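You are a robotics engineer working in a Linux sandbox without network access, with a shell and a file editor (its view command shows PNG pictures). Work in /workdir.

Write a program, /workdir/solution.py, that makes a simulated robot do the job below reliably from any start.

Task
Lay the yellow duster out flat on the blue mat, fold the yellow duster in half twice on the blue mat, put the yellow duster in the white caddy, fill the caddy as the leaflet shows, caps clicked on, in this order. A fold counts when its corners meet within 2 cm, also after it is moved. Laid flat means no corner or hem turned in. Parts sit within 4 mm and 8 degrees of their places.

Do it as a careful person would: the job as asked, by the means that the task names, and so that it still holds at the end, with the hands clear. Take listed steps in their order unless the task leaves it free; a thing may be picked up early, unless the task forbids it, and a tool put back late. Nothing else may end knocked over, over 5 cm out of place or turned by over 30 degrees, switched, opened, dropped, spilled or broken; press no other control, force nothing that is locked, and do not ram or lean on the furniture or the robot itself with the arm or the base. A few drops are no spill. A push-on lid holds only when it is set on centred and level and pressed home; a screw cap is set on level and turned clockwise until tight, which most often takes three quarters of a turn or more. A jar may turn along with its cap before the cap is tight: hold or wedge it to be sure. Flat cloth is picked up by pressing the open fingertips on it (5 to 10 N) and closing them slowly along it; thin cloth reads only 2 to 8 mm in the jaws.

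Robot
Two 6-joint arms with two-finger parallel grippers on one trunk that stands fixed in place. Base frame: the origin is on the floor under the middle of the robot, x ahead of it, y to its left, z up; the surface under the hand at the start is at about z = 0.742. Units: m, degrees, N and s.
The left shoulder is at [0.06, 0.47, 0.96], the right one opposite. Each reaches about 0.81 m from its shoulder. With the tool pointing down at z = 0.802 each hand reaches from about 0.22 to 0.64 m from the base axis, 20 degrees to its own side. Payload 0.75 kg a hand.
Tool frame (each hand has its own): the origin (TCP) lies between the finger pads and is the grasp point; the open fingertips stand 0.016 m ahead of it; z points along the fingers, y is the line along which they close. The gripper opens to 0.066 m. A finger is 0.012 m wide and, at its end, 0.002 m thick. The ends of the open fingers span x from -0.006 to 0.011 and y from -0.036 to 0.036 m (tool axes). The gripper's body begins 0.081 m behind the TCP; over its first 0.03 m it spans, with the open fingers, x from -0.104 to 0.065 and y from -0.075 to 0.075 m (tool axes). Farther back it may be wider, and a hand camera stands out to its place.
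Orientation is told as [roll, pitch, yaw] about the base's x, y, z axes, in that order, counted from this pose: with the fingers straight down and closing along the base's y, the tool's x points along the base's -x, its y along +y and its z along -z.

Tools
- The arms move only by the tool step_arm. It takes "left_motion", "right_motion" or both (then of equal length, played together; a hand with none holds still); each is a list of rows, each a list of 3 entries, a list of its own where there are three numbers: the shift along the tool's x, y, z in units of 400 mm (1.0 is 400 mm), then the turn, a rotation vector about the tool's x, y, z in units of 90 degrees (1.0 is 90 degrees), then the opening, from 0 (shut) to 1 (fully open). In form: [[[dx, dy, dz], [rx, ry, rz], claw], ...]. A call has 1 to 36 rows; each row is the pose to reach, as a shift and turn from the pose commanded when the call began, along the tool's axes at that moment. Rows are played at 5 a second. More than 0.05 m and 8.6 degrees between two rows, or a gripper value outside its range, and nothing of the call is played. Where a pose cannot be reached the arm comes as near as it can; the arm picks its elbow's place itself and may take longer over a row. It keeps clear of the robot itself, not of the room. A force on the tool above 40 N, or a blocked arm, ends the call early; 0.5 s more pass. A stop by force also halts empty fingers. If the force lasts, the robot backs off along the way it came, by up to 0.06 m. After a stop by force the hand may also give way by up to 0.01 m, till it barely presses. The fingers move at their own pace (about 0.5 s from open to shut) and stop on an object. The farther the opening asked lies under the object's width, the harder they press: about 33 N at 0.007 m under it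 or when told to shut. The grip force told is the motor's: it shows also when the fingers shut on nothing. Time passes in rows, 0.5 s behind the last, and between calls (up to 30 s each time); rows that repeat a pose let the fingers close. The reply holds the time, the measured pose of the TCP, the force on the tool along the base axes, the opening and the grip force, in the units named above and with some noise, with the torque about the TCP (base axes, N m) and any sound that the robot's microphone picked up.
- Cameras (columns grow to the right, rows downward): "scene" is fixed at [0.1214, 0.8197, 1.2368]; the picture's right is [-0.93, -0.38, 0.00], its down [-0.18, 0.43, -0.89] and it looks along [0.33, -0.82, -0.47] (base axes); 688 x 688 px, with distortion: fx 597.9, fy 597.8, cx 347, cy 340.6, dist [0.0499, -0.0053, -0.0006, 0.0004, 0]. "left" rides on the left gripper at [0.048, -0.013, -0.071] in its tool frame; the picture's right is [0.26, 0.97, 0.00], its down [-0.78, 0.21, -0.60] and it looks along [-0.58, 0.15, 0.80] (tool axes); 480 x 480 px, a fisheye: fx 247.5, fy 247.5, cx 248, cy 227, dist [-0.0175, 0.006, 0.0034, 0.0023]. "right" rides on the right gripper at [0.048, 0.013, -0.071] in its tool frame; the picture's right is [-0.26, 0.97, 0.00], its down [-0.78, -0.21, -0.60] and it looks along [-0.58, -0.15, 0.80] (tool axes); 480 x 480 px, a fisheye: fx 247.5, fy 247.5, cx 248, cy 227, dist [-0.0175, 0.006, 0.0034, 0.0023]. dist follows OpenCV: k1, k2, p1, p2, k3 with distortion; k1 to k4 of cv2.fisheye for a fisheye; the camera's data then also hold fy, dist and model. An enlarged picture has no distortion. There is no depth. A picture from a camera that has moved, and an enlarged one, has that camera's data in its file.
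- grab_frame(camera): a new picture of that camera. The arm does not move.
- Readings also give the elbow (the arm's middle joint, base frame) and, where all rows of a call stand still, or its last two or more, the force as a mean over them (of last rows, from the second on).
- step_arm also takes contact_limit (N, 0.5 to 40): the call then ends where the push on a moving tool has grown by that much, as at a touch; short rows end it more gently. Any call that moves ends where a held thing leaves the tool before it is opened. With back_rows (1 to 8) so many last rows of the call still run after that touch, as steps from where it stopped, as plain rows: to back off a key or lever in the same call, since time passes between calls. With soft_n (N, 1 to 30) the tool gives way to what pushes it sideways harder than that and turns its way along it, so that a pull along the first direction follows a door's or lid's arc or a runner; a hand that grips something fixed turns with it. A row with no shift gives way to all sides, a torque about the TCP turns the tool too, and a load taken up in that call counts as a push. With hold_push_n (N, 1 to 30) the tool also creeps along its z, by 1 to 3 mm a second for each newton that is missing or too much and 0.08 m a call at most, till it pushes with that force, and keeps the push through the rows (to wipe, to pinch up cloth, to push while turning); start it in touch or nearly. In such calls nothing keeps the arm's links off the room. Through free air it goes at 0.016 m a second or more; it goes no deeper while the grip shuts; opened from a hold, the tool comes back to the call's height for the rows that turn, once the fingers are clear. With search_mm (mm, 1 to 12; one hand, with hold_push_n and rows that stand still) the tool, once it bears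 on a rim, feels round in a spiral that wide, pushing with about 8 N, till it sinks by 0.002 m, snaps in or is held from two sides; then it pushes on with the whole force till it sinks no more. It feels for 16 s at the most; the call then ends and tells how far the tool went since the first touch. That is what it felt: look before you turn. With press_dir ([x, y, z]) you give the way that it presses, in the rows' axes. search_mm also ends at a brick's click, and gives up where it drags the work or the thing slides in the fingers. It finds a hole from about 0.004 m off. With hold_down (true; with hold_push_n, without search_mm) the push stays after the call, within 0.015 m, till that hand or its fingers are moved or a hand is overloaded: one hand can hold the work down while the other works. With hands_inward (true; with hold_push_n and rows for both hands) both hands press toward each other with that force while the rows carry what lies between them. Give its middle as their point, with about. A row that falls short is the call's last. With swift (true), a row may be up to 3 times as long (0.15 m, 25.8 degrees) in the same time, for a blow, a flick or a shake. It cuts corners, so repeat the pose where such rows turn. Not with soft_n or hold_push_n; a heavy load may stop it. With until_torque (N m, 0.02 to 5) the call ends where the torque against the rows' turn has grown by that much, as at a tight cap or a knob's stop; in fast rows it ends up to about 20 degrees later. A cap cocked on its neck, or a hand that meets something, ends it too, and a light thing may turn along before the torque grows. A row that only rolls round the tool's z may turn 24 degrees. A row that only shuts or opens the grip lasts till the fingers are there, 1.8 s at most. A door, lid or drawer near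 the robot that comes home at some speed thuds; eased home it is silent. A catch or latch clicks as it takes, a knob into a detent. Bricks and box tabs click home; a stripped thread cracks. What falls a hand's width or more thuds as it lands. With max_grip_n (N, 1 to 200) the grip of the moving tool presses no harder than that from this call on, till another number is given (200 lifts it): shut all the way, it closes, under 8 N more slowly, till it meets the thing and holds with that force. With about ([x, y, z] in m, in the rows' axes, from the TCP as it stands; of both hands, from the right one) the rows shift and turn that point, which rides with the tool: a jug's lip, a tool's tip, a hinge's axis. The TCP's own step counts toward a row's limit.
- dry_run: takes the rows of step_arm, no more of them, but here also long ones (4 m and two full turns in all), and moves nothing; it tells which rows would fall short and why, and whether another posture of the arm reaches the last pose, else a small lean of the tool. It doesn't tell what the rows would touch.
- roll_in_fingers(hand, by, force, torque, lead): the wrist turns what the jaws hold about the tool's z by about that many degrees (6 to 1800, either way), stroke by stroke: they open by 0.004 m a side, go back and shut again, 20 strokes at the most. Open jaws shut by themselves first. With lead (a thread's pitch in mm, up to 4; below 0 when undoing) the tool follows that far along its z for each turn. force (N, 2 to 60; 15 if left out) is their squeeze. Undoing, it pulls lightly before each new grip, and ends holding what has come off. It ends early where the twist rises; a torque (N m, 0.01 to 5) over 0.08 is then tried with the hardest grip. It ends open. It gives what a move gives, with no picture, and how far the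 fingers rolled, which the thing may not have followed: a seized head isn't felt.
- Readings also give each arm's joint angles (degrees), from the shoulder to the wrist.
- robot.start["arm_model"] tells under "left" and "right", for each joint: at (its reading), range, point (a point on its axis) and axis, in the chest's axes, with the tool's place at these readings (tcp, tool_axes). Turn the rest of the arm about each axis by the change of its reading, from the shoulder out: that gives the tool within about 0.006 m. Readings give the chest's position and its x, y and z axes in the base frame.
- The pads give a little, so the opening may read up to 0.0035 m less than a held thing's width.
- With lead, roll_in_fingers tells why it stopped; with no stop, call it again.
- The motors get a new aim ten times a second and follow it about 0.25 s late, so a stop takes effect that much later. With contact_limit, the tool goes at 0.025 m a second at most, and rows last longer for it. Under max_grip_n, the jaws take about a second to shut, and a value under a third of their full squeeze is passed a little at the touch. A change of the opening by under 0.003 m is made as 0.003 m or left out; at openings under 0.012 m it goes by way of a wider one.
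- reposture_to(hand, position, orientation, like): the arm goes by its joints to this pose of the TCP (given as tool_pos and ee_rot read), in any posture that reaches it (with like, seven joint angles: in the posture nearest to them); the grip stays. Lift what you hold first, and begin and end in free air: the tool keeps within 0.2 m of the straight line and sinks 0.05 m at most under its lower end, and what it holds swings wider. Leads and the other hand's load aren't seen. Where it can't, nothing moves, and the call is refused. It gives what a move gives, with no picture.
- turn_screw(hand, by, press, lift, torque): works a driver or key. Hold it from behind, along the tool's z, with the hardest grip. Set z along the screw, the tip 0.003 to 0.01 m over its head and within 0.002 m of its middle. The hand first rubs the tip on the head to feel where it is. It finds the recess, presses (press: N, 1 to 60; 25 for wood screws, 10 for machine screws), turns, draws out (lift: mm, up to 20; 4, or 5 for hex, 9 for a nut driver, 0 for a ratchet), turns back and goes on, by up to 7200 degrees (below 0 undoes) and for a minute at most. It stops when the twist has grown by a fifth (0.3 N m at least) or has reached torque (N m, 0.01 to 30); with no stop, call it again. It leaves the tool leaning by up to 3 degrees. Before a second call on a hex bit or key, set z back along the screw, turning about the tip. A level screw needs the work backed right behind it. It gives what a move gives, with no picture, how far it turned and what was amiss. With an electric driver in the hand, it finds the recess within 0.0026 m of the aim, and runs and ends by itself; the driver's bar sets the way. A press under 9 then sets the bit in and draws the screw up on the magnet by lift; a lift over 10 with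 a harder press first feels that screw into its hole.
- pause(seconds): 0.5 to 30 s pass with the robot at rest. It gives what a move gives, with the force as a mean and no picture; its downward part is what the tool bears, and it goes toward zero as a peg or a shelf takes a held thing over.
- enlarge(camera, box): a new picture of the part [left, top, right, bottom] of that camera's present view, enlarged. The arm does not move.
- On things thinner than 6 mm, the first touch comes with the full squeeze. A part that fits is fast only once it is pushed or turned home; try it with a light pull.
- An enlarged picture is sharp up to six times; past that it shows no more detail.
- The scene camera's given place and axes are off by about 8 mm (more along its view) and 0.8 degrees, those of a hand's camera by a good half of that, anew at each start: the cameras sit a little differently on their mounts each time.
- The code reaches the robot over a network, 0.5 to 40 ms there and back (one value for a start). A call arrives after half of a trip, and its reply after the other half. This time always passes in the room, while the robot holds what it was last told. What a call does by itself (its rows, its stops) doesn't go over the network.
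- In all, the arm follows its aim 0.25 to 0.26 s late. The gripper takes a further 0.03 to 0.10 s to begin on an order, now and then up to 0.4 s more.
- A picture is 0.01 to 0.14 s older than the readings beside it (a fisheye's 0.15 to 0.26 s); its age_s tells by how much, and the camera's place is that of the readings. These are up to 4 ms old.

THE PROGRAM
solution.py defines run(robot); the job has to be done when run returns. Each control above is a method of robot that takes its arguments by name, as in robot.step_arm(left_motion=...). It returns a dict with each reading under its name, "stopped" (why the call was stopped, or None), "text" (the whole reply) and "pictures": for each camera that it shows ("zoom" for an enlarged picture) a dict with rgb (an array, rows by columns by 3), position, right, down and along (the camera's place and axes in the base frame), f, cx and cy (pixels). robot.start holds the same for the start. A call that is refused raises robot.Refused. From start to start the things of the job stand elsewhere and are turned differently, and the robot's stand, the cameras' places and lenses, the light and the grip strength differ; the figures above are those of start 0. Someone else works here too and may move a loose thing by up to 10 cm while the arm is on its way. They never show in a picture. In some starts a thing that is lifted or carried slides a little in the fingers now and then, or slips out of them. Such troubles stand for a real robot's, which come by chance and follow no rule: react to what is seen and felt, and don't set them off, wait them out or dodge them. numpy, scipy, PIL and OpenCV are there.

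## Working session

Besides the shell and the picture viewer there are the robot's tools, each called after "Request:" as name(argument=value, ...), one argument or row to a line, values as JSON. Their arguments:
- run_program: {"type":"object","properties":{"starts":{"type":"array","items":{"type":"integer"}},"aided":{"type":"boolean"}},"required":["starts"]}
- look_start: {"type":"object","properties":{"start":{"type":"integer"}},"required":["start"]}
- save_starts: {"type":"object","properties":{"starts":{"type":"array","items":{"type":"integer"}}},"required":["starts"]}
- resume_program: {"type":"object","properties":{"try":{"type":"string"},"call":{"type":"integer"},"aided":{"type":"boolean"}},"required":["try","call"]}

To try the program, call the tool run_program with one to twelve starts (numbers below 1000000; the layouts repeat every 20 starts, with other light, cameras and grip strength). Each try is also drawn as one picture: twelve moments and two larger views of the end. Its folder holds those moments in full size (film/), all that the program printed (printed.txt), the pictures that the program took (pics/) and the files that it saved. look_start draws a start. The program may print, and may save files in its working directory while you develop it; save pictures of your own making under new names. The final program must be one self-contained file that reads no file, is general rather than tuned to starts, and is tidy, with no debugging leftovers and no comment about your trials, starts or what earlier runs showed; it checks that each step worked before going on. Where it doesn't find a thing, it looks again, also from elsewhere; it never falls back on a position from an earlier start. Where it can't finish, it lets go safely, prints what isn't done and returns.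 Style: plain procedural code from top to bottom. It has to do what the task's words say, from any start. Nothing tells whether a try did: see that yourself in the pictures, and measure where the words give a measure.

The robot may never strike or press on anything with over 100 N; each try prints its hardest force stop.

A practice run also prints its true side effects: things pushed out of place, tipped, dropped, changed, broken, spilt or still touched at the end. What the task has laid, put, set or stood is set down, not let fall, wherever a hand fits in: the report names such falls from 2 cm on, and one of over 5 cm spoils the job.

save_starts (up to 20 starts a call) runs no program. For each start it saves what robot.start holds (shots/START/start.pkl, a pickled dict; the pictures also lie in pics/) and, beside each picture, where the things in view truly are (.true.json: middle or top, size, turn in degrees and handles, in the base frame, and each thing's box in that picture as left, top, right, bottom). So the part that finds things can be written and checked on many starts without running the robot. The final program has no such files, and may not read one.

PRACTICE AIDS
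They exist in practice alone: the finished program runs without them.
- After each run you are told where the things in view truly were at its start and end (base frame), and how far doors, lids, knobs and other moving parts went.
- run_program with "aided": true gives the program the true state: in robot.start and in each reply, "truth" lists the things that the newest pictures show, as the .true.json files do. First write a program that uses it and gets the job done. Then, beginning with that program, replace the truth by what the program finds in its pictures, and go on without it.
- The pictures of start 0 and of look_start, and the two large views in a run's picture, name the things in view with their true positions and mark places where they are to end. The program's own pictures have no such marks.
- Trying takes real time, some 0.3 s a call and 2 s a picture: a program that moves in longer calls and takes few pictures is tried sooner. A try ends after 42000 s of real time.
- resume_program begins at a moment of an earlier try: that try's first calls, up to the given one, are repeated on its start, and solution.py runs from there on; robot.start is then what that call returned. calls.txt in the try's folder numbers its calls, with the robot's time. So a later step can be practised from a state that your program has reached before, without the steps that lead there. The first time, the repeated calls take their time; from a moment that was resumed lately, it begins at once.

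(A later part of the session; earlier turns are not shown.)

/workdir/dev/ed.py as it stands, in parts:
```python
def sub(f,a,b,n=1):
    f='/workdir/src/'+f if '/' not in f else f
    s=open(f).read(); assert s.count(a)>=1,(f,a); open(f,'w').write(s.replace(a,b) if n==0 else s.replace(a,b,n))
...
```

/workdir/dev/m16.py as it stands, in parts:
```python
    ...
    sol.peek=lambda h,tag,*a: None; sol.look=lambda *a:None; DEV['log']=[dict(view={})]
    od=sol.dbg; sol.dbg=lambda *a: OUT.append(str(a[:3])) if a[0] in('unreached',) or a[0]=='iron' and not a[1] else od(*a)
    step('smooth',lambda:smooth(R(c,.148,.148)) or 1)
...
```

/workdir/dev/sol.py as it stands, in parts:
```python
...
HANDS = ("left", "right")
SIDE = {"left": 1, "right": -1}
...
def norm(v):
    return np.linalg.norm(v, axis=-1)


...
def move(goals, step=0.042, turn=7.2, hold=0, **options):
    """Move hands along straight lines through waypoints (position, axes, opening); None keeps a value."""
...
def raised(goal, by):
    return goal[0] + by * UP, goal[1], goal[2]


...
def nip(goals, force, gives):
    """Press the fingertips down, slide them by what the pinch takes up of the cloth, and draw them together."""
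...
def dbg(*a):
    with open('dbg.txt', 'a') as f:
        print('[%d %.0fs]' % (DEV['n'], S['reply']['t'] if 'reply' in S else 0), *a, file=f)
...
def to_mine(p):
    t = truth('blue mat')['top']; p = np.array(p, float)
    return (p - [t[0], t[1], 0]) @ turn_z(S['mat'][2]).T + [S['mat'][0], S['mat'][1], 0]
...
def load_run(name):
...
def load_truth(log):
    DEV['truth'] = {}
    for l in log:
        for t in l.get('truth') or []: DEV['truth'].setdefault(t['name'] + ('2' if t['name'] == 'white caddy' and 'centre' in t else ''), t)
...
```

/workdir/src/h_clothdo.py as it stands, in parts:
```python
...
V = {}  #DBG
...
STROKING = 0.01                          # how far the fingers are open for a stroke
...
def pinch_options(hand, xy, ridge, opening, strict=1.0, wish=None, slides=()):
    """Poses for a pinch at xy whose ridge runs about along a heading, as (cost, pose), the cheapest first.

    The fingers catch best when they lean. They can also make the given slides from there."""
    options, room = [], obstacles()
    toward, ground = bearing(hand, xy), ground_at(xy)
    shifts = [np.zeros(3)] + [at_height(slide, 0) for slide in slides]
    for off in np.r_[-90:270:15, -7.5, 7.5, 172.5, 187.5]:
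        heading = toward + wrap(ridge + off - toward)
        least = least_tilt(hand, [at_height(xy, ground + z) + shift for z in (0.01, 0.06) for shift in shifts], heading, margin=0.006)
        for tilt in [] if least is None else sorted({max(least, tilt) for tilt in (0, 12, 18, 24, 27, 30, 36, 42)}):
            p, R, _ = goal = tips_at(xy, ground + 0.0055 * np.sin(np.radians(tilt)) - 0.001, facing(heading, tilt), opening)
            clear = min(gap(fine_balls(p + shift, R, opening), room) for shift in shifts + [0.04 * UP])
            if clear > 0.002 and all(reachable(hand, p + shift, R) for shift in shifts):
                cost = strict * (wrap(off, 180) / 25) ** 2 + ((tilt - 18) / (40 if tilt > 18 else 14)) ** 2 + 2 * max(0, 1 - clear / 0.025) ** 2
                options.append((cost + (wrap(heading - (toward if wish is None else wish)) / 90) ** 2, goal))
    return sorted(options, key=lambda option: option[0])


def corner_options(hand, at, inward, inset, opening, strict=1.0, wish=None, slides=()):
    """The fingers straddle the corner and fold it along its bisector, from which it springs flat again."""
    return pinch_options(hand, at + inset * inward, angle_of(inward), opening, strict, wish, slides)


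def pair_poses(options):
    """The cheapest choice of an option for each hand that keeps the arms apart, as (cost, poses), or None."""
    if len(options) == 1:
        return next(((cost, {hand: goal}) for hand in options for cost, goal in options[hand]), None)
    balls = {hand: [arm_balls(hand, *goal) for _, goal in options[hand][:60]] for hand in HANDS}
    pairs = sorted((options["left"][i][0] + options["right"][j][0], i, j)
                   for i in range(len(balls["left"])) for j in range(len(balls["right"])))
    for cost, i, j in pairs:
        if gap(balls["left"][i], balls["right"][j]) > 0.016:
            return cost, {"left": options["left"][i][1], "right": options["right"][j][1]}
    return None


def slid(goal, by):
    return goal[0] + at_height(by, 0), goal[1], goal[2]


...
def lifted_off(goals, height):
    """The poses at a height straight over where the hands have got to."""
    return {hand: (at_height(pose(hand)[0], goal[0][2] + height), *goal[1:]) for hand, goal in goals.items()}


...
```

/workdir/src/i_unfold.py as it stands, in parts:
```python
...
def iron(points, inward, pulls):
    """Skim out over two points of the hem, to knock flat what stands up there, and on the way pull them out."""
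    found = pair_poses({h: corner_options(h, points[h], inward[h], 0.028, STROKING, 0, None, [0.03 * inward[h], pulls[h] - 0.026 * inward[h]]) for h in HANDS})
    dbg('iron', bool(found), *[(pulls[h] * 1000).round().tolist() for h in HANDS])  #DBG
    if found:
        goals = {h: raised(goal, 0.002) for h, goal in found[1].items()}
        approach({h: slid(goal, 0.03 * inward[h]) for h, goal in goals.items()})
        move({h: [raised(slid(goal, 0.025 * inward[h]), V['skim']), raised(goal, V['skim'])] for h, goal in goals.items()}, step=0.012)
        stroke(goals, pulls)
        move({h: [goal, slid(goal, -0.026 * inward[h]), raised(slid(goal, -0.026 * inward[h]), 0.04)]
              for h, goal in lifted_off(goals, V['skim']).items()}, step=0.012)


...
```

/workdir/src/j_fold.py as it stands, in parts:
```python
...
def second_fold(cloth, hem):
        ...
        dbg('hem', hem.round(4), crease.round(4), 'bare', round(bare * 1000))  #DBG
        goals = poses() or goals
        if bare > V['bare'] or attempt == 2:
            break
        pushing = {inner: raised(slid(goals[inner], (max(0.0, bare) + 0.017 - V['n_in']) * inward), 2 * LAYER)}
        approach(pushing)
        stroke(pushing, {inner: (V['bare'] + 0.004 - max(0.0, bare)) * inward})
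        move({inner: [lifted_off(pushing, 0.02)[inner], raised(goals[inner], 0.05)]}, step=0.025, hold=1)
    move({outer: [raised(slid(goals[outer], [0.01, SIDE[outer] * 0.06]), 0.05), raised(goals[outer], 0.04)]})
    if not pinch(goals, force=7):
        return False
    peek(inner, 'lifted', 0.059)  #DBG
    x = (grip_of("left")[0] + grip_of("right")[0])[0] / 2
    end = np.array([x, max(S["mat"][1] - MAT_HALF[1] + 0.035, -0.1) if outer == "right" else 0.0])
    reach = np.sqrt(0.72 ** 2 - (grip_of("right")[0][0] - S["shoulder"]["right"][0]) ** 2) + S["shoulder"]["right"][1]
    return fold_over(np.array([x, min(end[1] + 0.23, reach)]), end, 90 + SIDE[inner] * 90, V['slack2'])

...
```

```bash
cd /workdir && PYTHONPATH=dev python3 - <<'E'
from ed import *
i='src/i_unfold.py'
sub(i,'''    found = pair_poses({h: corner_options(h, points[h], inward[h], 0.028, STROKING, 0, None, [0.03 * inward[h], pulls[h] - 0.026 * inward[h]]) for h in HANDS})
''','''    options, runs = {}, {}
    for hand in HANDS:
        for runs[hand] in np.outer([-0.026, -0.014, 0.0], inward[hand]):
            options[hand] = corner_options(hand, points[hand], inward[hand], 0.028, STROKING, 0, None, [0.03 * inward[hand], pulls[hand] + runs[hand]])
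            if options[hand]:
                break
    found = pair_poses(options)
''')
sub(i,'''        move({h: [goal, slid(goal, -0.026 * inward[h]), raised(slid(goal, -0.026 * inward[h]), 0.04)]
              for h, goal in lifted_off(goals, V['skim']).items()}, step=0.012)''','''        move({h: [goal, slid(goal, runs[h]), raised(slid(goal, runs[h]), 0.04)] for h, goal in lifted_off(goals, V['skim']).items()}, step=0.012)''')
sub('src/h_clothdo.py',"for shift in shifts], heading, margin=0.006)","for shift in shifts], heading, 50, 0.006)")
sub('src/j_fold.py',"raised(goals[outer], 0.04)]})","raised(goals[outer], 0.03)]})")
E
python3 build.py dev/e15.py && python3 dev/m16.py 0 1 3 | grep -E "smooth|fold2"
```

```text
  smooth True t 27 cpu 2.2 arms 37 room 24 | 
  fold2 True t 23 cpu 1.9 arms 4 room 22 | [('l', 27, 0), ('r', 12, 0)]
  smooth True t 18 cpu 1.7 arms 68 room 7 | ('iron', False, [11.0, 11.0])
  fold2 True t 23 cpu 1.3 arms 14 room 60 | [('l', 18, 0), ('r', 42, 7)]
  smooth True t 27 cpu 2.5 arms 50 room 14 | 
  fold2 True t 23 cpu 1.2 arms 6 room 72 | [('l', 36, 0), ('r', 15, 0)]
```

```bash
cd /workdir && PYTHONPATH=dev python3 - <<'E'
from ed import *
i='src/i_unfold.py'
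sub(i,"    found = pair_poses(options)\n    dbg('iron', bool(found),","    found = pair_poses({hand: options[hand] for hand in HANDS if options[hand]})\n    dbg('iron', found and list(found[1]),")
sub('src/h_clothdo.py',"    if len(options) == 1:","    if len(options) < 2:")
sub('src/j_fold.py',"[0.01, SIDE[outer] * 0.06]), 0.05), raised(goals[outer], 0.03)]})","[0.01, SIDE[outer] * 0.06]), 0.06), raised(goals[outer], 0.05)]})")
sub('dev/m16.py',"and not a[1] else","and len(a[1] or ())<2 else")
E
python3 build.py dev/e15.py && python3 dev/m16.py 0 1 3 4 | grep -E "smooth|fold2"
```

```text
  smooth True t 27 cpu 2.8 arms 37 room 24 | 
  fold2 True t 23 cpu 2.4 arms 11 room 22 | [('l', 27, 0), ('r', 12, 0)]
  smooth True t 28 cpu 1.8 arms 68 room 7 | ('iron', ['left'], [11.0, 11.0])
  fold2 True t 22 cpu 1.0 arms 20 room 60 | [('l', 18, 0), ('r', 42, 7)]
  smooth True t 27 cpu 1.8 arms 50 room 14 | 
  fold2 True t 22 cpu 1.0 arms 15 room 72 | [('l', 36, 0), ('r', 15, 0)]
  smooth True t 27 cpu 2.0 arms 40 room 20 | 
  fold2 True t 22 cpu 1.3 arms 15 room 34 | [('l', 30, 0), ('r', 13, 0)]
```

Request:
run_program(
  starts=[4560,4581,4602,4623,4644,4665,4686,4708,4729,4752,4774,4797],
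  aided=true,
)

```text
start 4560: the program ran to its end; ended at 826 s after 573 calls; force stops 0; side effects: none; picture: runs/041_start4560/film.png
truly, at the start (base frame, m): yellow duster middle [0.327, 0.369, 0.758], its own corners [[0.385, 0.414, 0.741], [0.435, 0.328, 0.741], [0.224, 0.361, 0.745], [0.305, 0.459, 0.746]], 26% lying open; blue mat top [0.466, 0.01, 0.742], turned -90.0 degrees; white caddy top [0.419, -0.325, 0.745], turned -90.0 degrees; screen mist bottle middle [0.575, 0.375, 0.79], turned 123.0 degrees; swab tube middle [0.727, 0.25, 0.781], turned -96.0 degrees; lens brush middle [0.638, 0.394, 0.783], turned -24.0 degrees; air blower middle [0.509, 0.355, 0.797], turned -179.0 degrees; bottle cap middle [0.666, 0.273, 0.755], turned -170.0 degrees; tube cap middle [0.523, 0.292, 0.747], turned -34.0 degrees
truly, at the end (base frame, m): yellow duster middle [0.402, -0.314, 0.752], its own corners [[0.317, -0.246, 0.757], [0.319, -0.246, 0.758], [0.315, -0.272, 0.771], [0.323, -0.267, 0.746]], 26% lying open; blue mat top [0.466, 0.01, 0.742], turned -90.0 degrees; white caddy top [0.421, -0.313, 0.745], turned -90.0 degrees; screen mist bottle middle [0.575, 0.375, 0.79], turned 123.0 degrees; swab tube middle [0.727, 0.25, 0.781], turned -96.0 degrees; lens brush middle [0.638, 0.394, 0.783], turned -24.0 degrees; air blower middle [0.509, 0.355, 0.797], turned -179.0 degrees; bottle cap middle [0.666, 0.273, 0.755], turned -170.0 degrees; tube cap middle [0.523, 0.292, 0.747], turned -34.0 degrees; white caddy middle [0.458, -0.313, 0.755], turned -90.0 degrees; green lead middle [0.446, -0.52, 0.742]; green plug middle [0.312, -0.52, 0.745], turned -90.0 degrees; green plug middle [0.58, -0.52, 0.745], turned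 -90.0 degrees

start 4581: the program ran to its end; ended at 910 s after 610 calls; force stops 0; side effects: none; picture: runs/041_start4581/film.png
truly, at the start (base frame, m): yellow duster middle [0.426, 0.451, 0.761], its own corners [[0.469, 0.486, 0.741], [0.521, 0.429, 0.743], [0.393, 0.472, 0.794], [0.363, 0.538, 0.742]], 19% lying open; blue mat top [0.566, 0.11, 0.742], turned -90.0 degrees; white caddy top [0.519, -0.225, 0.745], turned -90.0 degrees; screen mist bottle middle [0.572, 0.397, 0.79], turned 58.0 degrees; swab tube middle [0.649, 0.429, 0.781], turned -156.0 degrees; lens brush middle [0.647, 0.492, 0.783], turned -173.0 degrees; air blower middle [0.758, 0.528, 0.797], turned -164.0 degrees; bottle cap middle [0.671, 0.367, 0.755], turned 152.0 degrees; tube cap middle [0.742, 0.429, 0.747], turned -61.0 degrees
truly, at the end (base frame, m): yellow duster middle [0.537, -0.251, 0.751], its own corners [[0.468, -0.176, 0.748], [0.477, -0.181, 0.746], [0.451, -0.186, 0.748], [0.454, -0.18, 0.746]], 27% lying open; blue mat top [0.566, 0.11, 0.742], turned -90.0 degrees; white caddy top [0.514, -0.233, 0.745], turned -90.0 degrees; screen mist bottle middle [0.572, 0.397, 0.79], turned 58.0 degrees; swab tube middle [0.649, 0.429, 0.781], turned -156.0 degrees; lens brush middle [0.647, 0.492, 0.783], turned -173.0 degrees; air blower middle [0.758, 0.528, 0.797], turned -164.0 degrees; bottle cap middle [0.671, 0.367, 0.755], turned 152.0 degrees; tube cap middle [0.742, 0.429, 0.747], turned -61.0 degrees; white caddy middle [0.551, -0.233, 0.755], turned -90.0 degrees; green lead middle [0.546, -0.421, 0.742]; orange lead middle [0.546, -0.465, 0.742]; green plug middle [0.68, -0.42, 0.745], turned -90.0 degrees; yellow lead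 middle [0.546, -0.51, 0.742]; orange plug middle [0.677, -0.465, 0.744], turned -90.0 degrees; yellow plug middle [0.678, -0.51, 0.745], turned -90.0 degrees

start 4602: the program ran to its end; ended at 712 s after 496 calls; force stops 0; side effects: none; picture: runs/041_start4602/film.png
truly, at the start (base frame, m): yellow duster middle [0.333, 0.437, 0.762], its own corners [[0.374, 0.48, 0.741], [0.429, 0.407, 0.744], [0.313, 0.464, 0.794], [0.295, 0.524, 0.741]], 19% lying open; blue mat top [0.466, 0.11, 0.742], turned -90.0 degrees; white caddy top [0.419, -0.225, 0.745], turned -90.0 degrees; screen mist bottle middle [0.646, 0.475, 0.79], turned 6.0 degrees; swab tube middle [0.575, 0.372, 0.781], turned 16.0 degrees; lens brush middle [0.633, 0.334, 0.783], turned 28.0 degrees; air blower middle [0.488, 0.477, 0.797], turned 88.0 degrees; bottle cap middle [0.544, 0.458, 0.755], turned -107.0 degrees; tube cap middle [0.505, 0.374, 0.747], turned -125.0 degrees; white caddy middle [0.456, -0.225, 0.755], turned -90.0 degrees
truly, at the end (base frame, m): yellow duster middle [0.408, -0.21, 0.751], its own corners [[0.317, -0.144, 0.746], [0.349, -0.143, 0.746], [0.318, -0.157, 0.754], [0.321, -0.142, 0.748]], 27% lying open; blue mat top [0.466, 0.11, 0.742], turned -90.0 degrees; white caddy top [0.403, -0.23, 0.745], turned -87.0 degrees; screen mist bottle middle [0.646, 0.475, 0.79], turned 6.0 degrees; swab tube middle [0.575, 0.372, 0.781], turned 16.0 degrees; lens brush middle [0.633, 0.334, 0.783], turned 28.0 degrees; air blower middle [0.488, 0.477, 0.797], turned 88.0 degrees; bottle cap middle [0.544, 0.458, 0.755], turned -107.0 degrees; tube cap middle [0.505, 0.374, 0.747], turned -125.0 degrees; white caddy middle [0.44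, -0.228, 0.755], turned -87.0 degrees; green lead middle [0.446, -0.421, 0.742]; green plug middle [0.312, -0.42, 0.745], turned -90.0 degrees

start 4623: the program ran to its end; ended at 719 s after 458 calls; force stops 0; side effects: none; picture: runs/041_start4623/film.png
truly, at the start (base frame, m): yellow duster middle [0.422, 0.28, 0.762], its own corners [[0.469, 0.311, 0.741], [0.525, 0.252, 0.741], [0.406, 0.3, 0.795], [0.402, 0.372, 0.741]], 20% lying open; blue mat top [0.566, -0.04, 0.742], turned -90.0 degrees; white caddy top [0.519, -0.375, 0.745], turned -90.0 degrees; screen mist bottle middle [0.756, 0.314, 0.79], turned -126.0 degrees; swab tube middle [0.642, 0.286, 0.781], turned -137.0 degrees; lens brush middle [0.555, 0.211, 0.783], turned -132.0 degrees; air blower middle [0.572, 0.415, 0.797], turned -18.0 degrees; bottle cap middle [0.634, 0.339, 0.755], turned -23.0 degrees; tube cap middle [0.559, 0.297, 0.747], turned -67.0 degrees; white caddy middle [0.556, -0.375, 0.755], turned -90.0 degrees
truly, at the end (base frame, m): yellow duster middle [0.54, -0.07, 0.752], its own corners [[0.455, -0.038, 0.755], [0.687, 0.094, 0.763], [0.41, -0.013, 0.751], [0.468, -0.239, 0.752]], 45% lying open; blue mat top [0.566, -0.04, 0.742], turned -90.0 degrees; white caddy top [0.519, -0.375, 0.745], turned -90.0 degrees; screen mist bottle middle [0.756, 0.314, 0.79], turned -126.0 degrees; swab tube middle [0.642, 0.286, 0.781], turned -137.0 degrees; lens brush middle [0.555, 0.211, 0.783], turned -132.0 degrees; air blower middle [0.572, 0.415, 0.797], turned -18.0 degrees; bottle cap middle [0.634, 0.339, 0.755], turned -23.0 degrees; tube cap middle [0.559, 0.297, 0.747], turned -67.0 degrees
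<run_path>.GiveUp: the duster does not lie flat

start 4644: the program ran to its end; ended at 637 s after 433 calls; force stops 0; side effects: none; picture: runs/041_start4644/film.png
truly, at the start (base frame, m): yellow duster middle [0.377, 0.344, 0.763], its own corners [[0.417, 0.397, 0.741], [0.472, 0.322, 0.741], [0.353, 0.367, 0.794], [0.338, 0.428, 0.741]], 18% lying open; blue mat top [0.516, 0.01, 0.742], turned -90.0 degrees; white caddy top [0.469, -0.325, 0.745], turned -90.0 degrees; screen mist bottle middle [0.608, 0.275, 0.79], turned 16.0 degrees; swab tube middle [0.449, 0.261, 0.781], turned 13.0 degrees; lens brush middle [0.52, 0.33, 0.783], turned -29.0 degrees; air blower middle [0.712, 0.345, 0.797], turned 56.0 degrees; bottle cap middle [0.636, 0.366, 0.755], turned 69.0 degrees; tube cap middle [0.582, 0.41, 0.747], turned -145.0 degrees
truly, at the end (base frame, m): yellow duster middle [0.403, -0.027, 0.745], its own corners [[0.333, -0.193, 0.743], [0.36, -0.184, 0.746], [0.321, 0.12, 0.745], [0.307, 0.122, 0.753]], 54% lying open; blue mat top [0.516, 0.01, 0.742], turned -90.0 degrees; white caddy top [0.469, -0.323, 0.745], turned -91.0 degrees; screen mist bottle middle [0.608, 0.275, 0.79], turned 16.0 degrees; swab tube middle [0.449, 0.261, 0.781], turned 13.0 degrees; lens brush middle [0.52, 0.33, 0.783], turned -29.0 degrees; air blower middle [0.712, 0.345, 0.797], turned 56.0 degrees; bottle cap middle [0.636, 0.366, 0.755], turned 69.0 degrees; tube cap middle [0.582, 0.41, 0.747], turned -145.0 degrees

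start 4665: the program ran to its end; ended at 704 s after 487 calls; force stops 1, the hardest at 45 N; side effects: none; picture: runs/041_start4665/film.png
truly, at the start (base frame, m): yellow duster middle [0.328, 0.459, 0.761], its own corners [[0.379, 0.502, 0.741], [0.421, 0.413, 0.741], [0.307, 0.471, 0.794], [0.296, 0.557, 0.741]], 21% lying open; blue mat top [0.466, 0.11, 0.742], turned -90.0 degrees; white caddy top [0.419, -0.225, 0.745], turned -90.0 degrees; screen mist bottle middle [0.716, 0.378, 0.79], turned 71.0 degrees; swab tube middle [0.51, 0.458, 0.781], turned 168.0 degrees; lens brush middle [0.666, 0.54, 0.783], turned -177.0 degrees; air blower middle [0.586, 0.384, 0.797], turned 1.0 degrees; bottle cap middle [0.57, 0.474, 0.755], turned -104.0 degrees; tube cap middle [0.454, 0.386, 0.747], turned -93.0 degrees; white caddy middle [0.456, -0.225, 0.755], turned -90.0 degrees
truly, at the end (base frame, m): yellow duster middle [0.403, -0.211, 0.75], its own corners [[0.328, -0.139, 0.75], [0.333, -0.141, 0.747], [0.321, -0.163, 0.761], [0.321, -0.141, 0.752]], 27% lying open; blue mat top [0.466, 0.11, 0.742], turned -90.0 degrees; white caddy top [0.423, -0.215, 0.745], turned -91.0 degrees; screen mist bottle middle [0.716, 0.378, 0.79], turned 71.0 degrees; swab tube middle [0.51, 0.458, 0.781], turned 168.0 degrees; lens brush middle [0.666, 0.54, 0.783], turned -177.0 degrees; air blower middle [0.586, 0.384, 0.797], turned 1.0 degrees; bottle cap middle [0.57, 0.474, 0.755], turned -104.0 degrees; tube cap middle [0.454, 0.386, 0.747], turned -93.0 degrees; white caddy middle [0.46, -0.216, 0.755], turned -91.0 degrees; green plug middle [0.312, -0.42, 0.745], turned -90.0 degrees; green lead middle [0.446, -0.42, 0.742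]; orange plug middle [0.315, -0.465, 0.744], turned -90.0 degrees; orange lead middle [0.446, -0.465, 0.742]; green plug middle [0.58, -0.42, 0.745], turned -90.0 degrees; yellow plug middle [0.314, -0.51, 0.745], turned -90.0 degrees

start 4686: the program ran to its end; ended at 764 s after 534 calls; force stops 0; side effects: none; picture: runs/041_start4686/film.png
truly, at the start (base frame, m): yellow duster middle [0.377, 0.298, 0.763], its own corners [[0.417, 0.361, 0.741], [0.469, 0.269, 0.741], [0.351, 0.322, 0.791], [0.288, 0.343, 0.741]], 20% lying open; blue mat top [0.516, -0.04, 0.742], turned -90.0 degrees; white caddy top [0.469, -0.375, 0.745], turned -90.0 degrees; screen mist bottle middle [0.701, 0.258, 0.79], turned -175.0 degrees; swab tube middle [0.556, 0.229, 0.781], turned -33.0 degrees; lens brush middle [0.522, 0.295, 0.783], turned -158.0 degrees; air blower middle [0.624, 0.234, 0.797], turned -145.0 degrees; bottle cap middle [0.701, 0.357, 0.755], turned 58.0 degrees; tube cap middle [0.592, 0.299, 0.747], turned -160.0 degrees; white caddy middle [0.506, -0.375, 0.755], turned -90.0 degrees
truly, at the end (base frame, m): yellow duster middle [0.489, -0.365, 0.754], its own corners [[0.403, -0.278, 0.75], [0.425, -0.291, 0.749], [0.487, -0.291, 0.746], [0.451, -0.277, 0.764]], 27% lying open; white caddy top [0.473, -0.38, 0.745], turned -89.0 degrees; screen mist bottle middle [0.701, 0.258, 0.79], turned -175.0 degrees; swab tube middle [0.556, 0.229, 0.781], turned -33.0 degrees; lens brush middle [0.522, 0.295, 0.783], turned -158.0 degrees; air blower middle [0.624, 0.234, 0.797], turned -145.0 degrees; bottle cap middle [0.701, 0.357, 0.755], turned 58.0 degrees; tube cap middle [0.592, 0.299, 0.747], turned -160.0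 degrees; white caddy middle [0.51, -0.379, 0.755], turned -89.0 degrees; green lead middle [0.496, -0.571, 0.742]; orange lead middle [0.496, -0.615, 0.742]

start 4708: the program ran to its end; ended at 716 s after 485 calls; force stops 0; side effects: none; picture: runs/041_start4708/film.png
truly, at the start (base frame, m): yellow duster middle [0.329, 0.267, 0.76], its own corners [[0.38, 0.299, 0.741], [0.428, 0.242, 0.743], [0.284, 0.29, 0.787], [0.293, 0.365, 0.741]], 20% lying open; blue mat top [0.466, -0.09, 0.742], turned -90.0 degrees; white caddy top [0.419, -0.425, 0.745], turned -90.0 degrees; screen mist bottle middle [0.674, 0.309, 0.79], turned 121.0 degrees; swab tube middle [0.469, 0.2, 0.781], turned 88.0 degrees; lens brush middle [0.621, 0.323, 0.783], turned -102.0 degrees; air blower middle [0.605, 0.249, 0.797], turned 89.0 degrees; bottle cap middle [0.714, 0.254, 0.755], turned -151.0 degrees; tube cap middle [0.583, 0.164, 0.747], turned -101.0 degrees; white caddy middle [0.456, -0.425, 0.755], turned -90.0 degrees
truly, at the end (base frame, m): yellow duster middle [0.411, -0.42, 0.75], its own corners [[0.322, -0.333, 0.746], [0.356, -0.33, 0.746], [0.379, -0.333, 0.748], [0.334, -0.356, 0.751]], 30% lying open; blue mat top [0.466, -0.09, 0.742], turned -90.0 degrees; white caddy top [0.42, -0.423, 0.745], turned -90.0 degrees; screen mist bottle middle [0.674, 0.309, 0.79], turned 121.0 degrees; swab tube middle [0.469, 0.2, 0.781], turned 88.0 degrees; lens brush middle [0.621, 0.323, 0.783], turned -102.0 degrees; air blower middle [0.605, 0.249, 0.797], turned 89.0 degrees; bottle cap middle [0.714, 0.254, 0.755], turned -151.0 degrees; tube cap middle [0.583, 0.164, 0.747], turned -101.0 degrees; white caddy middle [0.457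, -0.423, 0.755], turned -90.0 degrees; green lead middle [0.446, -0.621, 0.742]; green plug middle [0.312, -0.62, 0.745], turned -90.0 degrees; green plug middle [0.58, -0.62, 0.745], turned -90.0 degrees

start 4729: the program ran to its end; ended at 632 s after 402 calls; force stops 1, the hardest at 40 N; side effects: none; picture: runs/041_start4729/film.png
truly, at the start (base frame, m): yellow duster middle [0.384, 0.365, 0.762], its own corners [[0.45, 0.443, 0.742], [0.481, 0.326, 0.741], [0.329, 0.384, 0.778], [0.327, 0.454, 0.741]], 21% lying open; blue mat top [0.516, 0.01, 0.742], turned -90.0 degrees; white caddy top [0.469, -0.325, 0.745], turned -90.0 degrees; screen mist bottle middle [0.621, 0.29, 0.79], turned 157.0 degrees; swab tube middle [0.716, 0.288, 0.781], turned 123.0 degrees; lens brush middle [0.511, 0.352, 0.783], turned 109.0 degrees; air blower middle [0.696, 0.416, 0.797], turned 129.0 degrees; bottle cap middle [0.605, 0.409, 0.755], turned 113.0 degrees; tube cap middle [0.543, 0.305, 0.747], turned -71.0 degrees; white caddy middle [0.506, -0.325, 0.755], turned -90.0 degrees
truly, at the end (base frame, m): yellow duster middle [0.449, -0.323, 0.75], its own corners [[0.368, -0.267, 0.765], [0.37, -0.261, 0.763], [0.368, -0.255, 0.749], [0.374, -0.258, 0.746]], 26% lying open; blue mat top [0.516, 0.01, 0.742], turned -90.0 degrees; white caddy top [0.47, -0.323, 0.745], turned -90.0 degrees; screen mist bottle middle [0.621, 0.29, 0.79], turned 157.0 degrees; swab tube middle [0.716, 0.288, 0.781], turned 123.0 degrees; lens brush middle [0.511, 0.352, 0.783], turned 109.0 degrees; air blower middle [0.696, 0.416, 0.797], turned 129.0 degrees; bottle cap middle [0.605, 0.409, 0.755], turned 113.0 degrees; tube cap middle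 [0.543, 0.305, 0.747], turned -71.0 degrees; white caddy middle [0.507, -0.323, 0.755], turned -90.0 degrees; green plug middle [0.362, -0.52, 0.745], turned -90.0 degrees; green lead middle [0.496, -0.521, 0.742]; orange plug middle [0.364, -0.565, 0.744], turned -90.0 degrees; orange lead middle [0.496, -0.565, 0.742]; yellow plug middle [0.364, -0.61, 0.745], turned -90.0 degrees; green plug middle [0.63, -0.52, 0.745], turned -90.0 degrees

start 4752: the program ran to its end; ended at 719 s after 514 calls; force stops 0; side effects: none; picture: runs/041_start4752/film.png
truly, at the start (base frame, m): yellow duster middle [0.324, 0.448, 0.757], its own corners [[0.375, 0.491, 0.741], [0.434, 0.437, 0.741], [0.258, 0.448, 0.741], [0.286, 0.546, 0.741]], 26% lying open; blue mat top [0.466, 0.11, 0.742], turned -90.0 degrees; white caddy top [0.419, -0.225, 0.745], turned -90.0 degrees; screen mist bottle middle [0.476, 0.442, 0.79], turned -44.0 degrees; swab tube middle [0.631, 0.5, 0.781], turned 171.0 degrees; lens brush middle [0.702, 0.44, 0.783], turned -3.0 degrees; air blower middle [0.565, 0.443, 0.797], turned -157.0 degrees; bottle cap middle [0.733, 0.329, 0.755], turned 178.0 degrees; tube cap middle [0.553, 0.359, 0.747], turned -178.0 degrees; white caddy middle [0.456, -0.225, 0.755], turned -90.0 degrees
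truly, at the end (base frame, m): yellow duster middle [0.392, -0.234, 0.754], its own corners [[0.325, -0.173, 0.746], [0.296, -0.19, 0.761], [0.295, -0.177, 0.75], [0.304, -0.191, 0.747]], 25% lying open; blue mat top [0.466, 0.11, 0.742], turned -90.0 degrees; white caddy top [0.401, -0.228, 0.745], turned -87.0 degrees; screen mist bottle middle [0.476, 0.442, 0.79], turned -44.0 degrees; swab tube middle [0.631, 0.5, 0.781], turned 171.0 degrees; lens brush middle [0.702, 0.44, 0.783], turned -3.0 degrees; air blower middle [0.565, 0.443, 0.797], turned -157.0 degrees; bottle cap middle [0.733, 0.329, 0.755], turned 178.0 degrees; tube cap middle [0.553, 0.359, 0.747], turned -178.0 degrees; white caddy middle [0.438, -0.226, 0.755], turned -87.0 degrees; green lead middle [0.446, -0.421, 0.742]; orange plug middle [0.314, -0.465, 0.744], turned -90.0 degrees; orange lead middle [0.446, -0.465, 0.742]; yellow plug middle [0.314, -0.51, 0.745], turned -90.0 degrees; green plug middle [0.58, -0.42, 0.745], turned -90.0 degrees; yellow lead middle [0.446, -0.51, 0.742]

start 4774: the program ran to its end; ended at 785 s after 534 calls; force stops 1, the hardest at 48 N; side effects: none; picture: runs/041_start4774/film.png
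truly, at the start (base frame, m): yellow duster middle [0.344, 0.231, 0.762], its own corners [[0.392, 0.272, 0.741], [0.441, 0.188, 0.741], [0.317, 0.243, 0.795], [0.328, 0.332, 0.741]], 21% lying open; blue mat top [0.466, -0.09, 0.742], turned -90.0 degrees; white caddy top [0.419, -0.425, 0.745], turned -90.0 degrees; screen mist bottle middle [0.552, 0.344, 0.79], turned -71.0 degrees; swab tube middle [0.777, 0.228, 0.781], turned 135.0 degrees; lens brush middle [0.6, 0.192, 0.783], turned -119.0 degrees; air blower middle [0.486, 0.246, 0.797], turned -171.0 degrees; bottle cap middle [0.696, 0.239, 0.755], turned -151.0 degrees; tube cap middle [0.609, 0.275, 0.747], turned -159.0 degrees; white caddy middle [0.456, -0.425, 0.755], turned -90.0 degrees
truly, at the end (base frame, m): yellow duster middle [0.394, -0.059, 0.746], its own corners [[0.31, 0.084, 0.746], [0.306, 0.093, 0.752], [0.322, -0.221, 0.743], [0.345, -0.216, 0.746]], 53% lying open; blue mat top [0.466, -0.09, 0.742], turned -90.0 degrees; white caddy top [0.424, -0.422, 0.745], turned -89.0 degrees; screen mist bottle middle [0.552, 0.344, 0.79], turned -71.0 degrees; swab tube middle [0.777, 0.228, 0.781], turned 135.0 degrees; lens brush middle [0.6, 0.192, 0.783], turned -119.0 degrees; air blower middle [0.486, 0.246, 0.797], turned -171.0 degrees; bottle cap middle [0.696, 0.239, 0.755], turned -151.0 degrees; tube cap middle [0.609, 0.275, 0.747], turned -159.0 degrees

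start 4797: the program ran to its end; ended at 666 s after 466 calls; force stops 0; side effects: none; picture: runs/041_start4797/film.png
truly, at the start (base frame, m): yellow duster middle [0.367, 0.277, 0.766], its own corners [[0.42, 0.317, 0.741], [0.465, 0.242, 0.741], [0.327, 0.285, 0.802], [0.314, 0.368, 0.741]], 20% lying open; blue mat top [0.516, -0.04, 0.742], turned -90.0 degrees; white caddy top [0.469, -0.375, 0.745], turned -90.0 degrees; screen mist bottle middle [0.608, 0.233, 0.79], turned -59.0 degrees; swab tube middle [0.736, 0.234, 0.781], turned -174.0 degrees; lens brush middle [0.691, 0.311, 0.783], turned 100.0 degrees; air blower middle [0.528, 0.382, 0.797], turned 180.0 degrees; bottle cap middle [0.498, 0.298, 0.755], turned -40.0 degrees; tube cap middle [0.668, 0.263, 0.747], turned 102.0 degrees; white caddy middle [0.506, -0.375, 0.755], turned -90.0 degrees
truly, at the end (base frame, m): yellow duster middle [0.463, -0.357, 0.75], its own corners [[0.38, -0.281, 0.748], [0.407, -0.28, 0.746], [0.379, -0.305, 0.756], [0.383, -0.278, 0.75]], 27% lying open; blue mat top [0.516, -0.04, 0.742], turned -90.0 degrees; white caddy top [0.473, -0.377, 0.745], turned -90.0 degrees; screen mist bottle middle [0.608, 0.233, 0.79], turned -59.0 degrees; swab tube middle [0.736, 0.234, 0.781], turned -174.0 degrees; lens brush middle [0.691, 0.311, 0.783], turned 100.0 degrees; air blower middle [0.528, 0.382, 0.797], turned 180.0 degrees; bottle cap middle [0.498, 0.298, 0.755], turned -40.0 degrees; tube cap middle [0.668, 0.263, 0.747], turned 102.0 degrees; white caddy middle [0.51, -0.377, 0.755], turned -90.0 degrees; green lead middle [0.496, -0.571, 0.742]; green plug middle [0.362, -0.57, 0.745], turned -90.0 degrees; cleaning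 kit leaflet middle [0.859, -0.172, 0.873], turned -89.0 degrees; green plug middle [0.63, -0.57, 0.745], turned -90.0 degrees
```

```bash
cd /workdir && cat > dev/stat15.py <<'E'
import sys,glob,re,numpy as np
# per round: plies (bottom..top: T1,B1,B2,T2) relative to B1, and max pair distance, at each stage
pat=sys.argv[1]; stages=sys.argv[2].split(',')
for d in sorted(glob.glob('/workdir/runs/'+pat)):
    order=None; line=''
    for l in open(d+'/dbg.txt'):
        t=re.match(r'\[(\d+) (\d+)s\] (.*)',l)
        if not t: continue
        n,s,r=t.groups()
        if r.startswith('ROUND'):
            if line: print(line)
            v=eval(r[r.index('{'):]); line='%s r%s %s '%(d.split('start')[-1],r.split()[1],','.join('%g'%(x*1000 if x<.2 else x) if not isinstance(x,str) else x for x in v.values()))
        if r.startswith('ORDER'): order=eval(r[6:])
        m=re.match(r'T (\w+) ([\d.]+) (\[[^\]]*\]) (\[\[.*\]\])',r)
        if m and m[1] in stages:
            C=np.array(eval(m[4]))
            if m[1]=='FLAT': line+='| F@%s %s %d z%d '%(s,m[2],min(eval(m[3])[:4]),C[:,2].max()); continue
            C=C[order]; f=lambda v:'%d,%d'%(v[0],v[1])
            if m[1] in('FOLD1','ALIGNED'): line+='| %s %s %s '%(m[1][0],f(C[0]-C[1]),f(C[3]-C[2]))
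            else: line+='| %s %s %s %s z%d =%d '%(m[1][0]+m[1][-1],f(C[0]-C[1]),f(C[2]-C[1]),f(C[3]-C[1]),np.ptp(C[:,2]),max(np.linalg.norm(a-b) for a in C for b in C))
    print(line)
E
python3 dev/stat15.py '041_*' FLAT,FOLD1,ALIGNED,FOLD2,EVEN2,TRAY,END
```

```text
4560 r0 3.5,0,9,0,30 | F@159 0.99 307 z10 | F -2,-3 -2,-1 | A -19,-1 -20,0 | F2 33,0 20,12 43,16 z14 =47 | E2 51,14 3,3 5,5 z10 =52 | TY 43,-6 4,-7 6,-7 z12 =43 | ED 36,-1 2,-1 5,-1 z22 =38 
4560 r1 5.5,0,9,1,40 | F@703 0.98 289 z15 | F 20,14 26,13 | A 5,2 1,2 | F2 -6,-33 7,4 12,8 z13 =46 | E2 9,-18 5,0 8,4 z8 =23 | TY 6,-21 2,0 -3,-26 z25 =29 | ED 6,-21 2,0 -3,-26 z25 =29 
4581 r0 5.5,0,9,1,40 | F@267 0.99 310 z13 | F 29,1 32,-2 | A 1,-1 1,-3 | F2 0,-4 -16,6 -8,10 z10 =18 | E2 -1,-5 -21,5 -20,8 z3 =23 | TY -2,-5 -17,-3 -20,-9 z5 =22 | ED -3,-5 -17,3 -24,-10 z5 =26 
4581 r1 3.5,6,9,1,30 | F@738 0.97 306 z6 | F 53,-4 31,-4 | A 5,-3 -1,-5 | F2 10,-9 -8,2 0,10 z5 =22 | E2 11,-9 -13,-2 -9,4 z1 =25 | TY 10,-7 -16,-3 -14,-4 z2 =26 | ED 9,-5 -14,-4 -17,-10 z2 =26 
4602 r0 3.5,6,9,1,30 | F@178 1.0 312 z9 | F -1,1 2,0 | A -23,3 -17,0 | F2 21,0 -10,20 21,24 z19 =36 | E2 43,1 -5,8 9,15 z9 =48 | TY 27,2 3,10 19,7 z15 =27 | ED 19,10 8,11 0,17 z10 =22 
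4602 r1 5.5,6,12,0,40 | F@560 0.95 293 z1 | F 45,15 57,19 | A 3,-5 -3,2 | F2 25,-32 11,-4 19,7 z7 =40 | E2 25,-32 1,0 3,4 z5 =42 | TY 32,1 4,2 0,-13 z8 =35 | ED 32,1 4,2 0,-13 z8 =35 
4623 r0 5.5,6,12,0,40 | F@223 1.0 315 z8 | F 25,3 30,0 | A 4,-3 2,-8 | F2 33,-10 -25,2 10,10 z2 =59 | E2 33,-10 -38,-1 -6,6 z2 =71 | TY 24,-16 -37,-1 -7,-8 z3 =62 
4623 r1 3.5,0,12,1,40 
4644 r0 3.5,0,12,1,40 | F@180 0.97 310 z12 | F 25,4 30,2 | A -1,1 5,0 | F2 3,-12 10,3 18,5 z6 =23 | E2 7,-10 0,1 2,1 z7 =14 | TY 4,-9 1,-1 4,-8 z9 =12 | ED 5,-7 0,0 4,-5 z6 =9 
4644 r1 5.5,0,12,1,30 | F@546 1.0 309 z11 | F 27,15 60,19 | A 27,9 14,-2 
4665 r0 5.5,0,12,1,30 | F@169 0.99 310 z4 | F 28,-2 28,-2 | A -4,0 0,-3 | F2 2,-4 -11,11 -10,8 z8 =19 | E2 0,-3 -12,13 -13,13 z5 =21 | TY 0,-1 -15,0 -17,-6 z6 =18 | ED 2,-2 -15,2 -17,-3 z7 =20 
4665 r1 3.5,6,9,0,40 | F@556 1.0 313 z6 | F 31,2 26,1 | A 3,-1 3,-5 | F2 6,-2 -12,10 -4,9 z11 =21 | E2 6,-2 -13,10 -12,10 z6 =22 | TY 6,-2 -9,0 -16,-18 z8 =28 | ED 5,-2 -7,-2 -8,-24 z14 =29 
4686 r0 3.5,6,9,0,40 | F@260 0.97 309 z11 | F 24,-2 26,2 | A 4,-6 7,-5 | F2 3,-1 -7,11 3,13 z6 =16 | E2 4,-1 -8,10 -3,10 z6 =17 | TY 1,-1 -5,2 -5,-16 z11 =18 | ED -2,2 -1,0 -10,-13 z17 =18 
4686 r1 5.5,6,9,1,30 | F@584 0.97 305 z11 | F 20,-6 25,-2 | A 2,1 -2,-9 | F2 61,-23 -51,-24 -33,-34 z6 =112 | E2 62,-23 -50,-24 -25,-16 z5 =112 | TY 40,-11 -46,-5 -23,-16 z20 =86 | ED 36,-13 -48,-1 -26,-14 z18 =84 
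4708 r0 5.5,6,9,1,30 | F@167 1.0 313 z5 | F 32,0 43,-1 | A 3,-4 2,-8 | F2 2,-6 1,4 25,12 z5 =29 | E2 8,-2 -20,-6 -19,-5 z3 =28 | TY 7,-5 -17,-4 -9,-3 z4 =24 | ED 5,-6 -18,-2 -10,-1 z4 =23 
4708 r1 3.5,0,9,1,30 | F@584 0.98 314 z1 | F 27,-2 27,1 | A 7,1 4,0 | F2 24,5 -9,4 26,15 z3 =36 | E2 26,6 -37,-16 -27,-14 z2 =66 | TY 23,-3 -34,-3 -22,-26 z5 =57 
4729 r0 3.5,0,9,1,30 | F@484 0.98 310 z8 | F 29,1 25,7 | A 1,3 3,-3 | F2 5,-10 6,0 9,3 z15 =20 | E2 6,-8 2,2 -1,0 z11 =15 | TY 9,-4 5,-6 -3,-16 z17 =20 | ED 6,-3 2,-6 0,-12 z19 =21 
4752 r0 5.5,0,12,0,40 | F@177 1.0 316 z5 | F 31,3 30,2 | A 3,-2 -3,-5 | F2 20,0 -2,0 21,14 z4 =27 | E2 26,5 -9,-3 -6,0 z3 =35 | TY 26,0 -6,-1 -4,-19 z6 =36 | ED 24,4 -3,-2 -4,-18 z3 =35 
4752 r1 3.5,6,12,1,30 | F@543 0.96 308 z11 | F 30,2 30,-2 | A 2,-4 -3,-11 | F2 26,15 -5,13 -6,-1 z13 =38 | E2 26,16 -4,19 -7,13 z11 =34 | TY 23,15 -6,15 -6,2 z18 =36 | ED 21,19 -9,14 -8,1 z15 =37 
4774 r0 3.5,6,12,1,30 | F@256 0.97 307 z12 | F 29,-2 30,-3 | A 1,-5 -1,-9 | F2 8,-3 11,9 24,13 z12 =27 | E2 11,-1 -2,2 5,3 z12 =15 | TY 10,-3 0,1 10,0 z15 =15 | ED 0,1 0,4 8,-5 z37 =38 
4774 r1 5.5,6,12,1,40 | F@698 0.98 311 z1 | F 26,8 44,10 | A 23,5 4,-9 
4797 r0 5.5,6,12,1,40 | F@177 0.99 315 z2 | F 45,-7 23,-8 | A 2,-3 1,-7 | F2 5,-8 -6,5 5,6 z5 =17 | E2 5,-8 -7,5 -6,3 z5 =18 | TY 4,-5 -5,0 -3,-15 z7 =16 | ED 4,-6 -5,-1 -4,-13 z6 =13 
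4797 r1 3.5,0,9,0,40 | F@537 0.97 309 z10 | F 49,-5 24,-6 | A 7,1 1,-4 | F2 25,4 12,15 17,18 z5 =25 | E2 25,4 1,3 3,2 z8 =25 | TY 27,1 3,3 -1,-24 z10 =38 | ED 27,1 3,3 -1,-24 z10 =38 
```

```bash
cd /workdir && cat > dev/stat15b.py <<'E'
import sys,glob,os,re
sys.path.insert(0,'/workdir/dev')
from sol import *
for d in sorted(glob.glob('/workdir/runs/'+sys.argv[1])):
    log,views=load_run(os.path.basename(d)); load_truth(log)
    hems={v['n']:to_mine([t for t in v['truth'] if t['name']=='yellow duster'][0]['own_corners'])*1000 for v in views if v.get('tag')=='hem'}
    on=False
    for l in open(d+'/dbg.txt'):
        t=re.match(r'\[(\d+) (\d+)s\] (.*)',l)
        if not t: continue
        n,s,r=t.groups(); n=int(n)
        if r.startswith('ORDER'): order=eval(r[6:])
        if r.startswith('SIZEA True'): on=True; line=d[-4:]+' '
        if not on: continue
        if r.startswith('hem'):
            C=hems[n][order]; line+='[b%s %d,%d] '%(r.split()[-1],(C[0]-C[1])[0],(C[3]-C[2])[0])
        if r.startswith('nip'): line+='nip(%s) '%' '.join('%s%.1f'%(x[0],float(x[1])*1000) for x in re.findall(r"\('(\w)', \d+, -?\d+, ([\d.]+)",r))
        m=re.match(r'T (\w+) ([\d.]+) (\[[^\]]*\]) (\[\[.*\]\])',r)
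        if m and m[1] in('lifted','hang','down','FOLD2'):
            C=np.array(eval(m[4]))[order]; k=2 if m[1]=='hang' else 1; f=lambda v:'%d,%d'%(v[0],v[k])
            line+='| %s %s %s %s '%(m[1][0],f(C[0]-C[1]),'' if m[1]=='lifted' else f(C[2]-C[1]),f(C[3]-C[2]))
            if m[1]=='FOLD2': print(line); on=False
E
python3 dev/stat15b.py '041_*'
```

```text
4560 [b1 -19,-19] [b13 -18,-25] [b15 -18,-25] nip(l1.8 r11.0) | l -2,2  0,4 | h 21,-2 12,6 17,6 | d 33,0 20,12 24,5 | F 33,0 20,12 23,4 
4560 [b7 5,1] [b16 5,-1] nip(l2.8 r8.7) | l 8,10  4,3 | h -6,30 15,1 0,0 | d -6,-33 7,4 5,4 | F -6,-33 7,4 5,4 
4581 [b7 1,1] [b16 0,0] nip(l7.4 r3.2) | l 8,-1  8,1 | h 4,1 -15,7 3,7 | d 0,-5 -15,6 11,5 | F 0,-4 -16,6 8,4 
4581 [b7 5,0] [b15 3,-1] nip(l7.4 r2.2) | l 16,-3  2,-3 | h 14,1 -5,7 2,2 | d 11,-9 -8,2 8,8 | F 10,-9 -8,2 8,8 
4602 [b0 -22,-16] [b15 -27,-10] nip(l7.8 r2.0) | l -11,10  -1,-5 | h 12,9 -18,7 32,6 | d 21,1 -10,21 32,4 | F 21,0 -10,20 31,4 
4602 [b3 2,-2] [b11 4,-1] [b15 3,-1] nip(l8.2 r3.9) | l 8,2  4,2 | h 13,6 10,5 4,3 | d 23,-32 10,-4 8,10 | F 25,-32 11,-4 8,11 
4623 [b6 3,1] [b26 2,0] nip(l2.3 r10.3) | l 16,4  6,-4 | h 33,0 -16,1 26,-2 | d 33,-9 -25,2 35,8 | F 33,-10 -25,2 35,8 
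4644 [b7 -1,4] [b13 0,3] [b14 0,3] nip(l3.9 r8.3) | l 7,1  11,0 | h 2,5 17,5 5,2 | d 4,-12 10,3 9,3 | F 3,-12 10,3 8,2 
4665 [b6 -3,0] [b13 -2,0] [b14 -2,0] nip(l8.8 r4.9) | l 4,-1  5,0 | h 3,-1 -8,-3 -1,10 | d 1,-3 -12,11 2,-3 | F 2,-4 -11,11 1,-3 
4665 [b6 2,2] [b16 4,1] nip(l7.8 r3.9) | l 9,3  6,-1 | h 7,0 -8,-1 6,9 | d 6,-2 -13,10 8,0 | F 6,-2 -12,10 8,-1 
4686 [b17 4,7] nip(l2.2 r9.0) | l 11,-8  15,2 | h 0,1 12,3 11,-1 | d 3,-1 -6,11 8,1 | F 3,-1 -7,11 10,2 
4686 [b11 1,-1] [b14 1,-1] [b15 1,-1] nip(l0.0 r8.8) nip(l2.2) | l 13,6  13,-12 | h 37,5 -41,25 14,18 | d 61,-24 -50,-24 18,-10 | F 61,-23 -51,-24 18,-10 
4708 [b6 3,2] [b14 4,3] nip(l2.5 r7.6) | l 10,-5  10,-4 | h 0,3 -10,2 18,1 | d 2,-6 1,5 24,7 | F 2,-6 1,4 24,8 
4708 [b13 6,3] [b16 6,4] nip(l2.2 r9.7) | l 10,1  19,-2 | h 20,-1 -6,2 31,-2 | d 24,5 -9,5 35,10 | F 24,5 -9,4 35,11 
4729 [b13 1,2] [b16 2,2] nip(l3.0 r1.9) | l 8,1  5,2 | h 3,5 4,8 -1,-1 | d 5,-10 6,0 3,3 | F 5,-10 6,0 3,3 
4752 [b2 3,-2] [b17 3,0] [b17 3,0] nip(l8.9 r2.3) | l 13,1  7,-3 | h 15,-1 1,8 13,0 | d 20,1 -2,0 23,15 | F 20,0 -2,0 23,14 
4752 [b6 2,-2] [b16 2,-1] [b18 2,-1] nip(l8.7 r2.4) | l 11,1  7,-10 | h 12,-6 -11,5 0,18 | d 26,16 -5,13 -1,-12 | F 26,15 -5,13 -1,-14 
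4774 [b5 0,-1] [b20 2,3] nip(l2.4 r8.1) | l 7,1  15,-6 | h -2,6 28,4 14,3 | d 8,-3 11,9 13,4 | F 8,-3 11,9 13,4 
4797 [b8 1,0] [b12 3,1] [b14 4,3] nip(l4.0 r8.2) | l 9,1  12,0 | h 4,6 -2,3 11,5 | d 5,-8 -6,5 11,1 | F 5,-8 -6,5 11,1 
4797 [b13 7,0] [b18 8,0] nip(l2.3 r2.0) | l 27,-8  8,4 | h 18,1 14,-3 -1,7 | d 25,4 12,15 5,3 | F 25,4 12,15 5,3 
```

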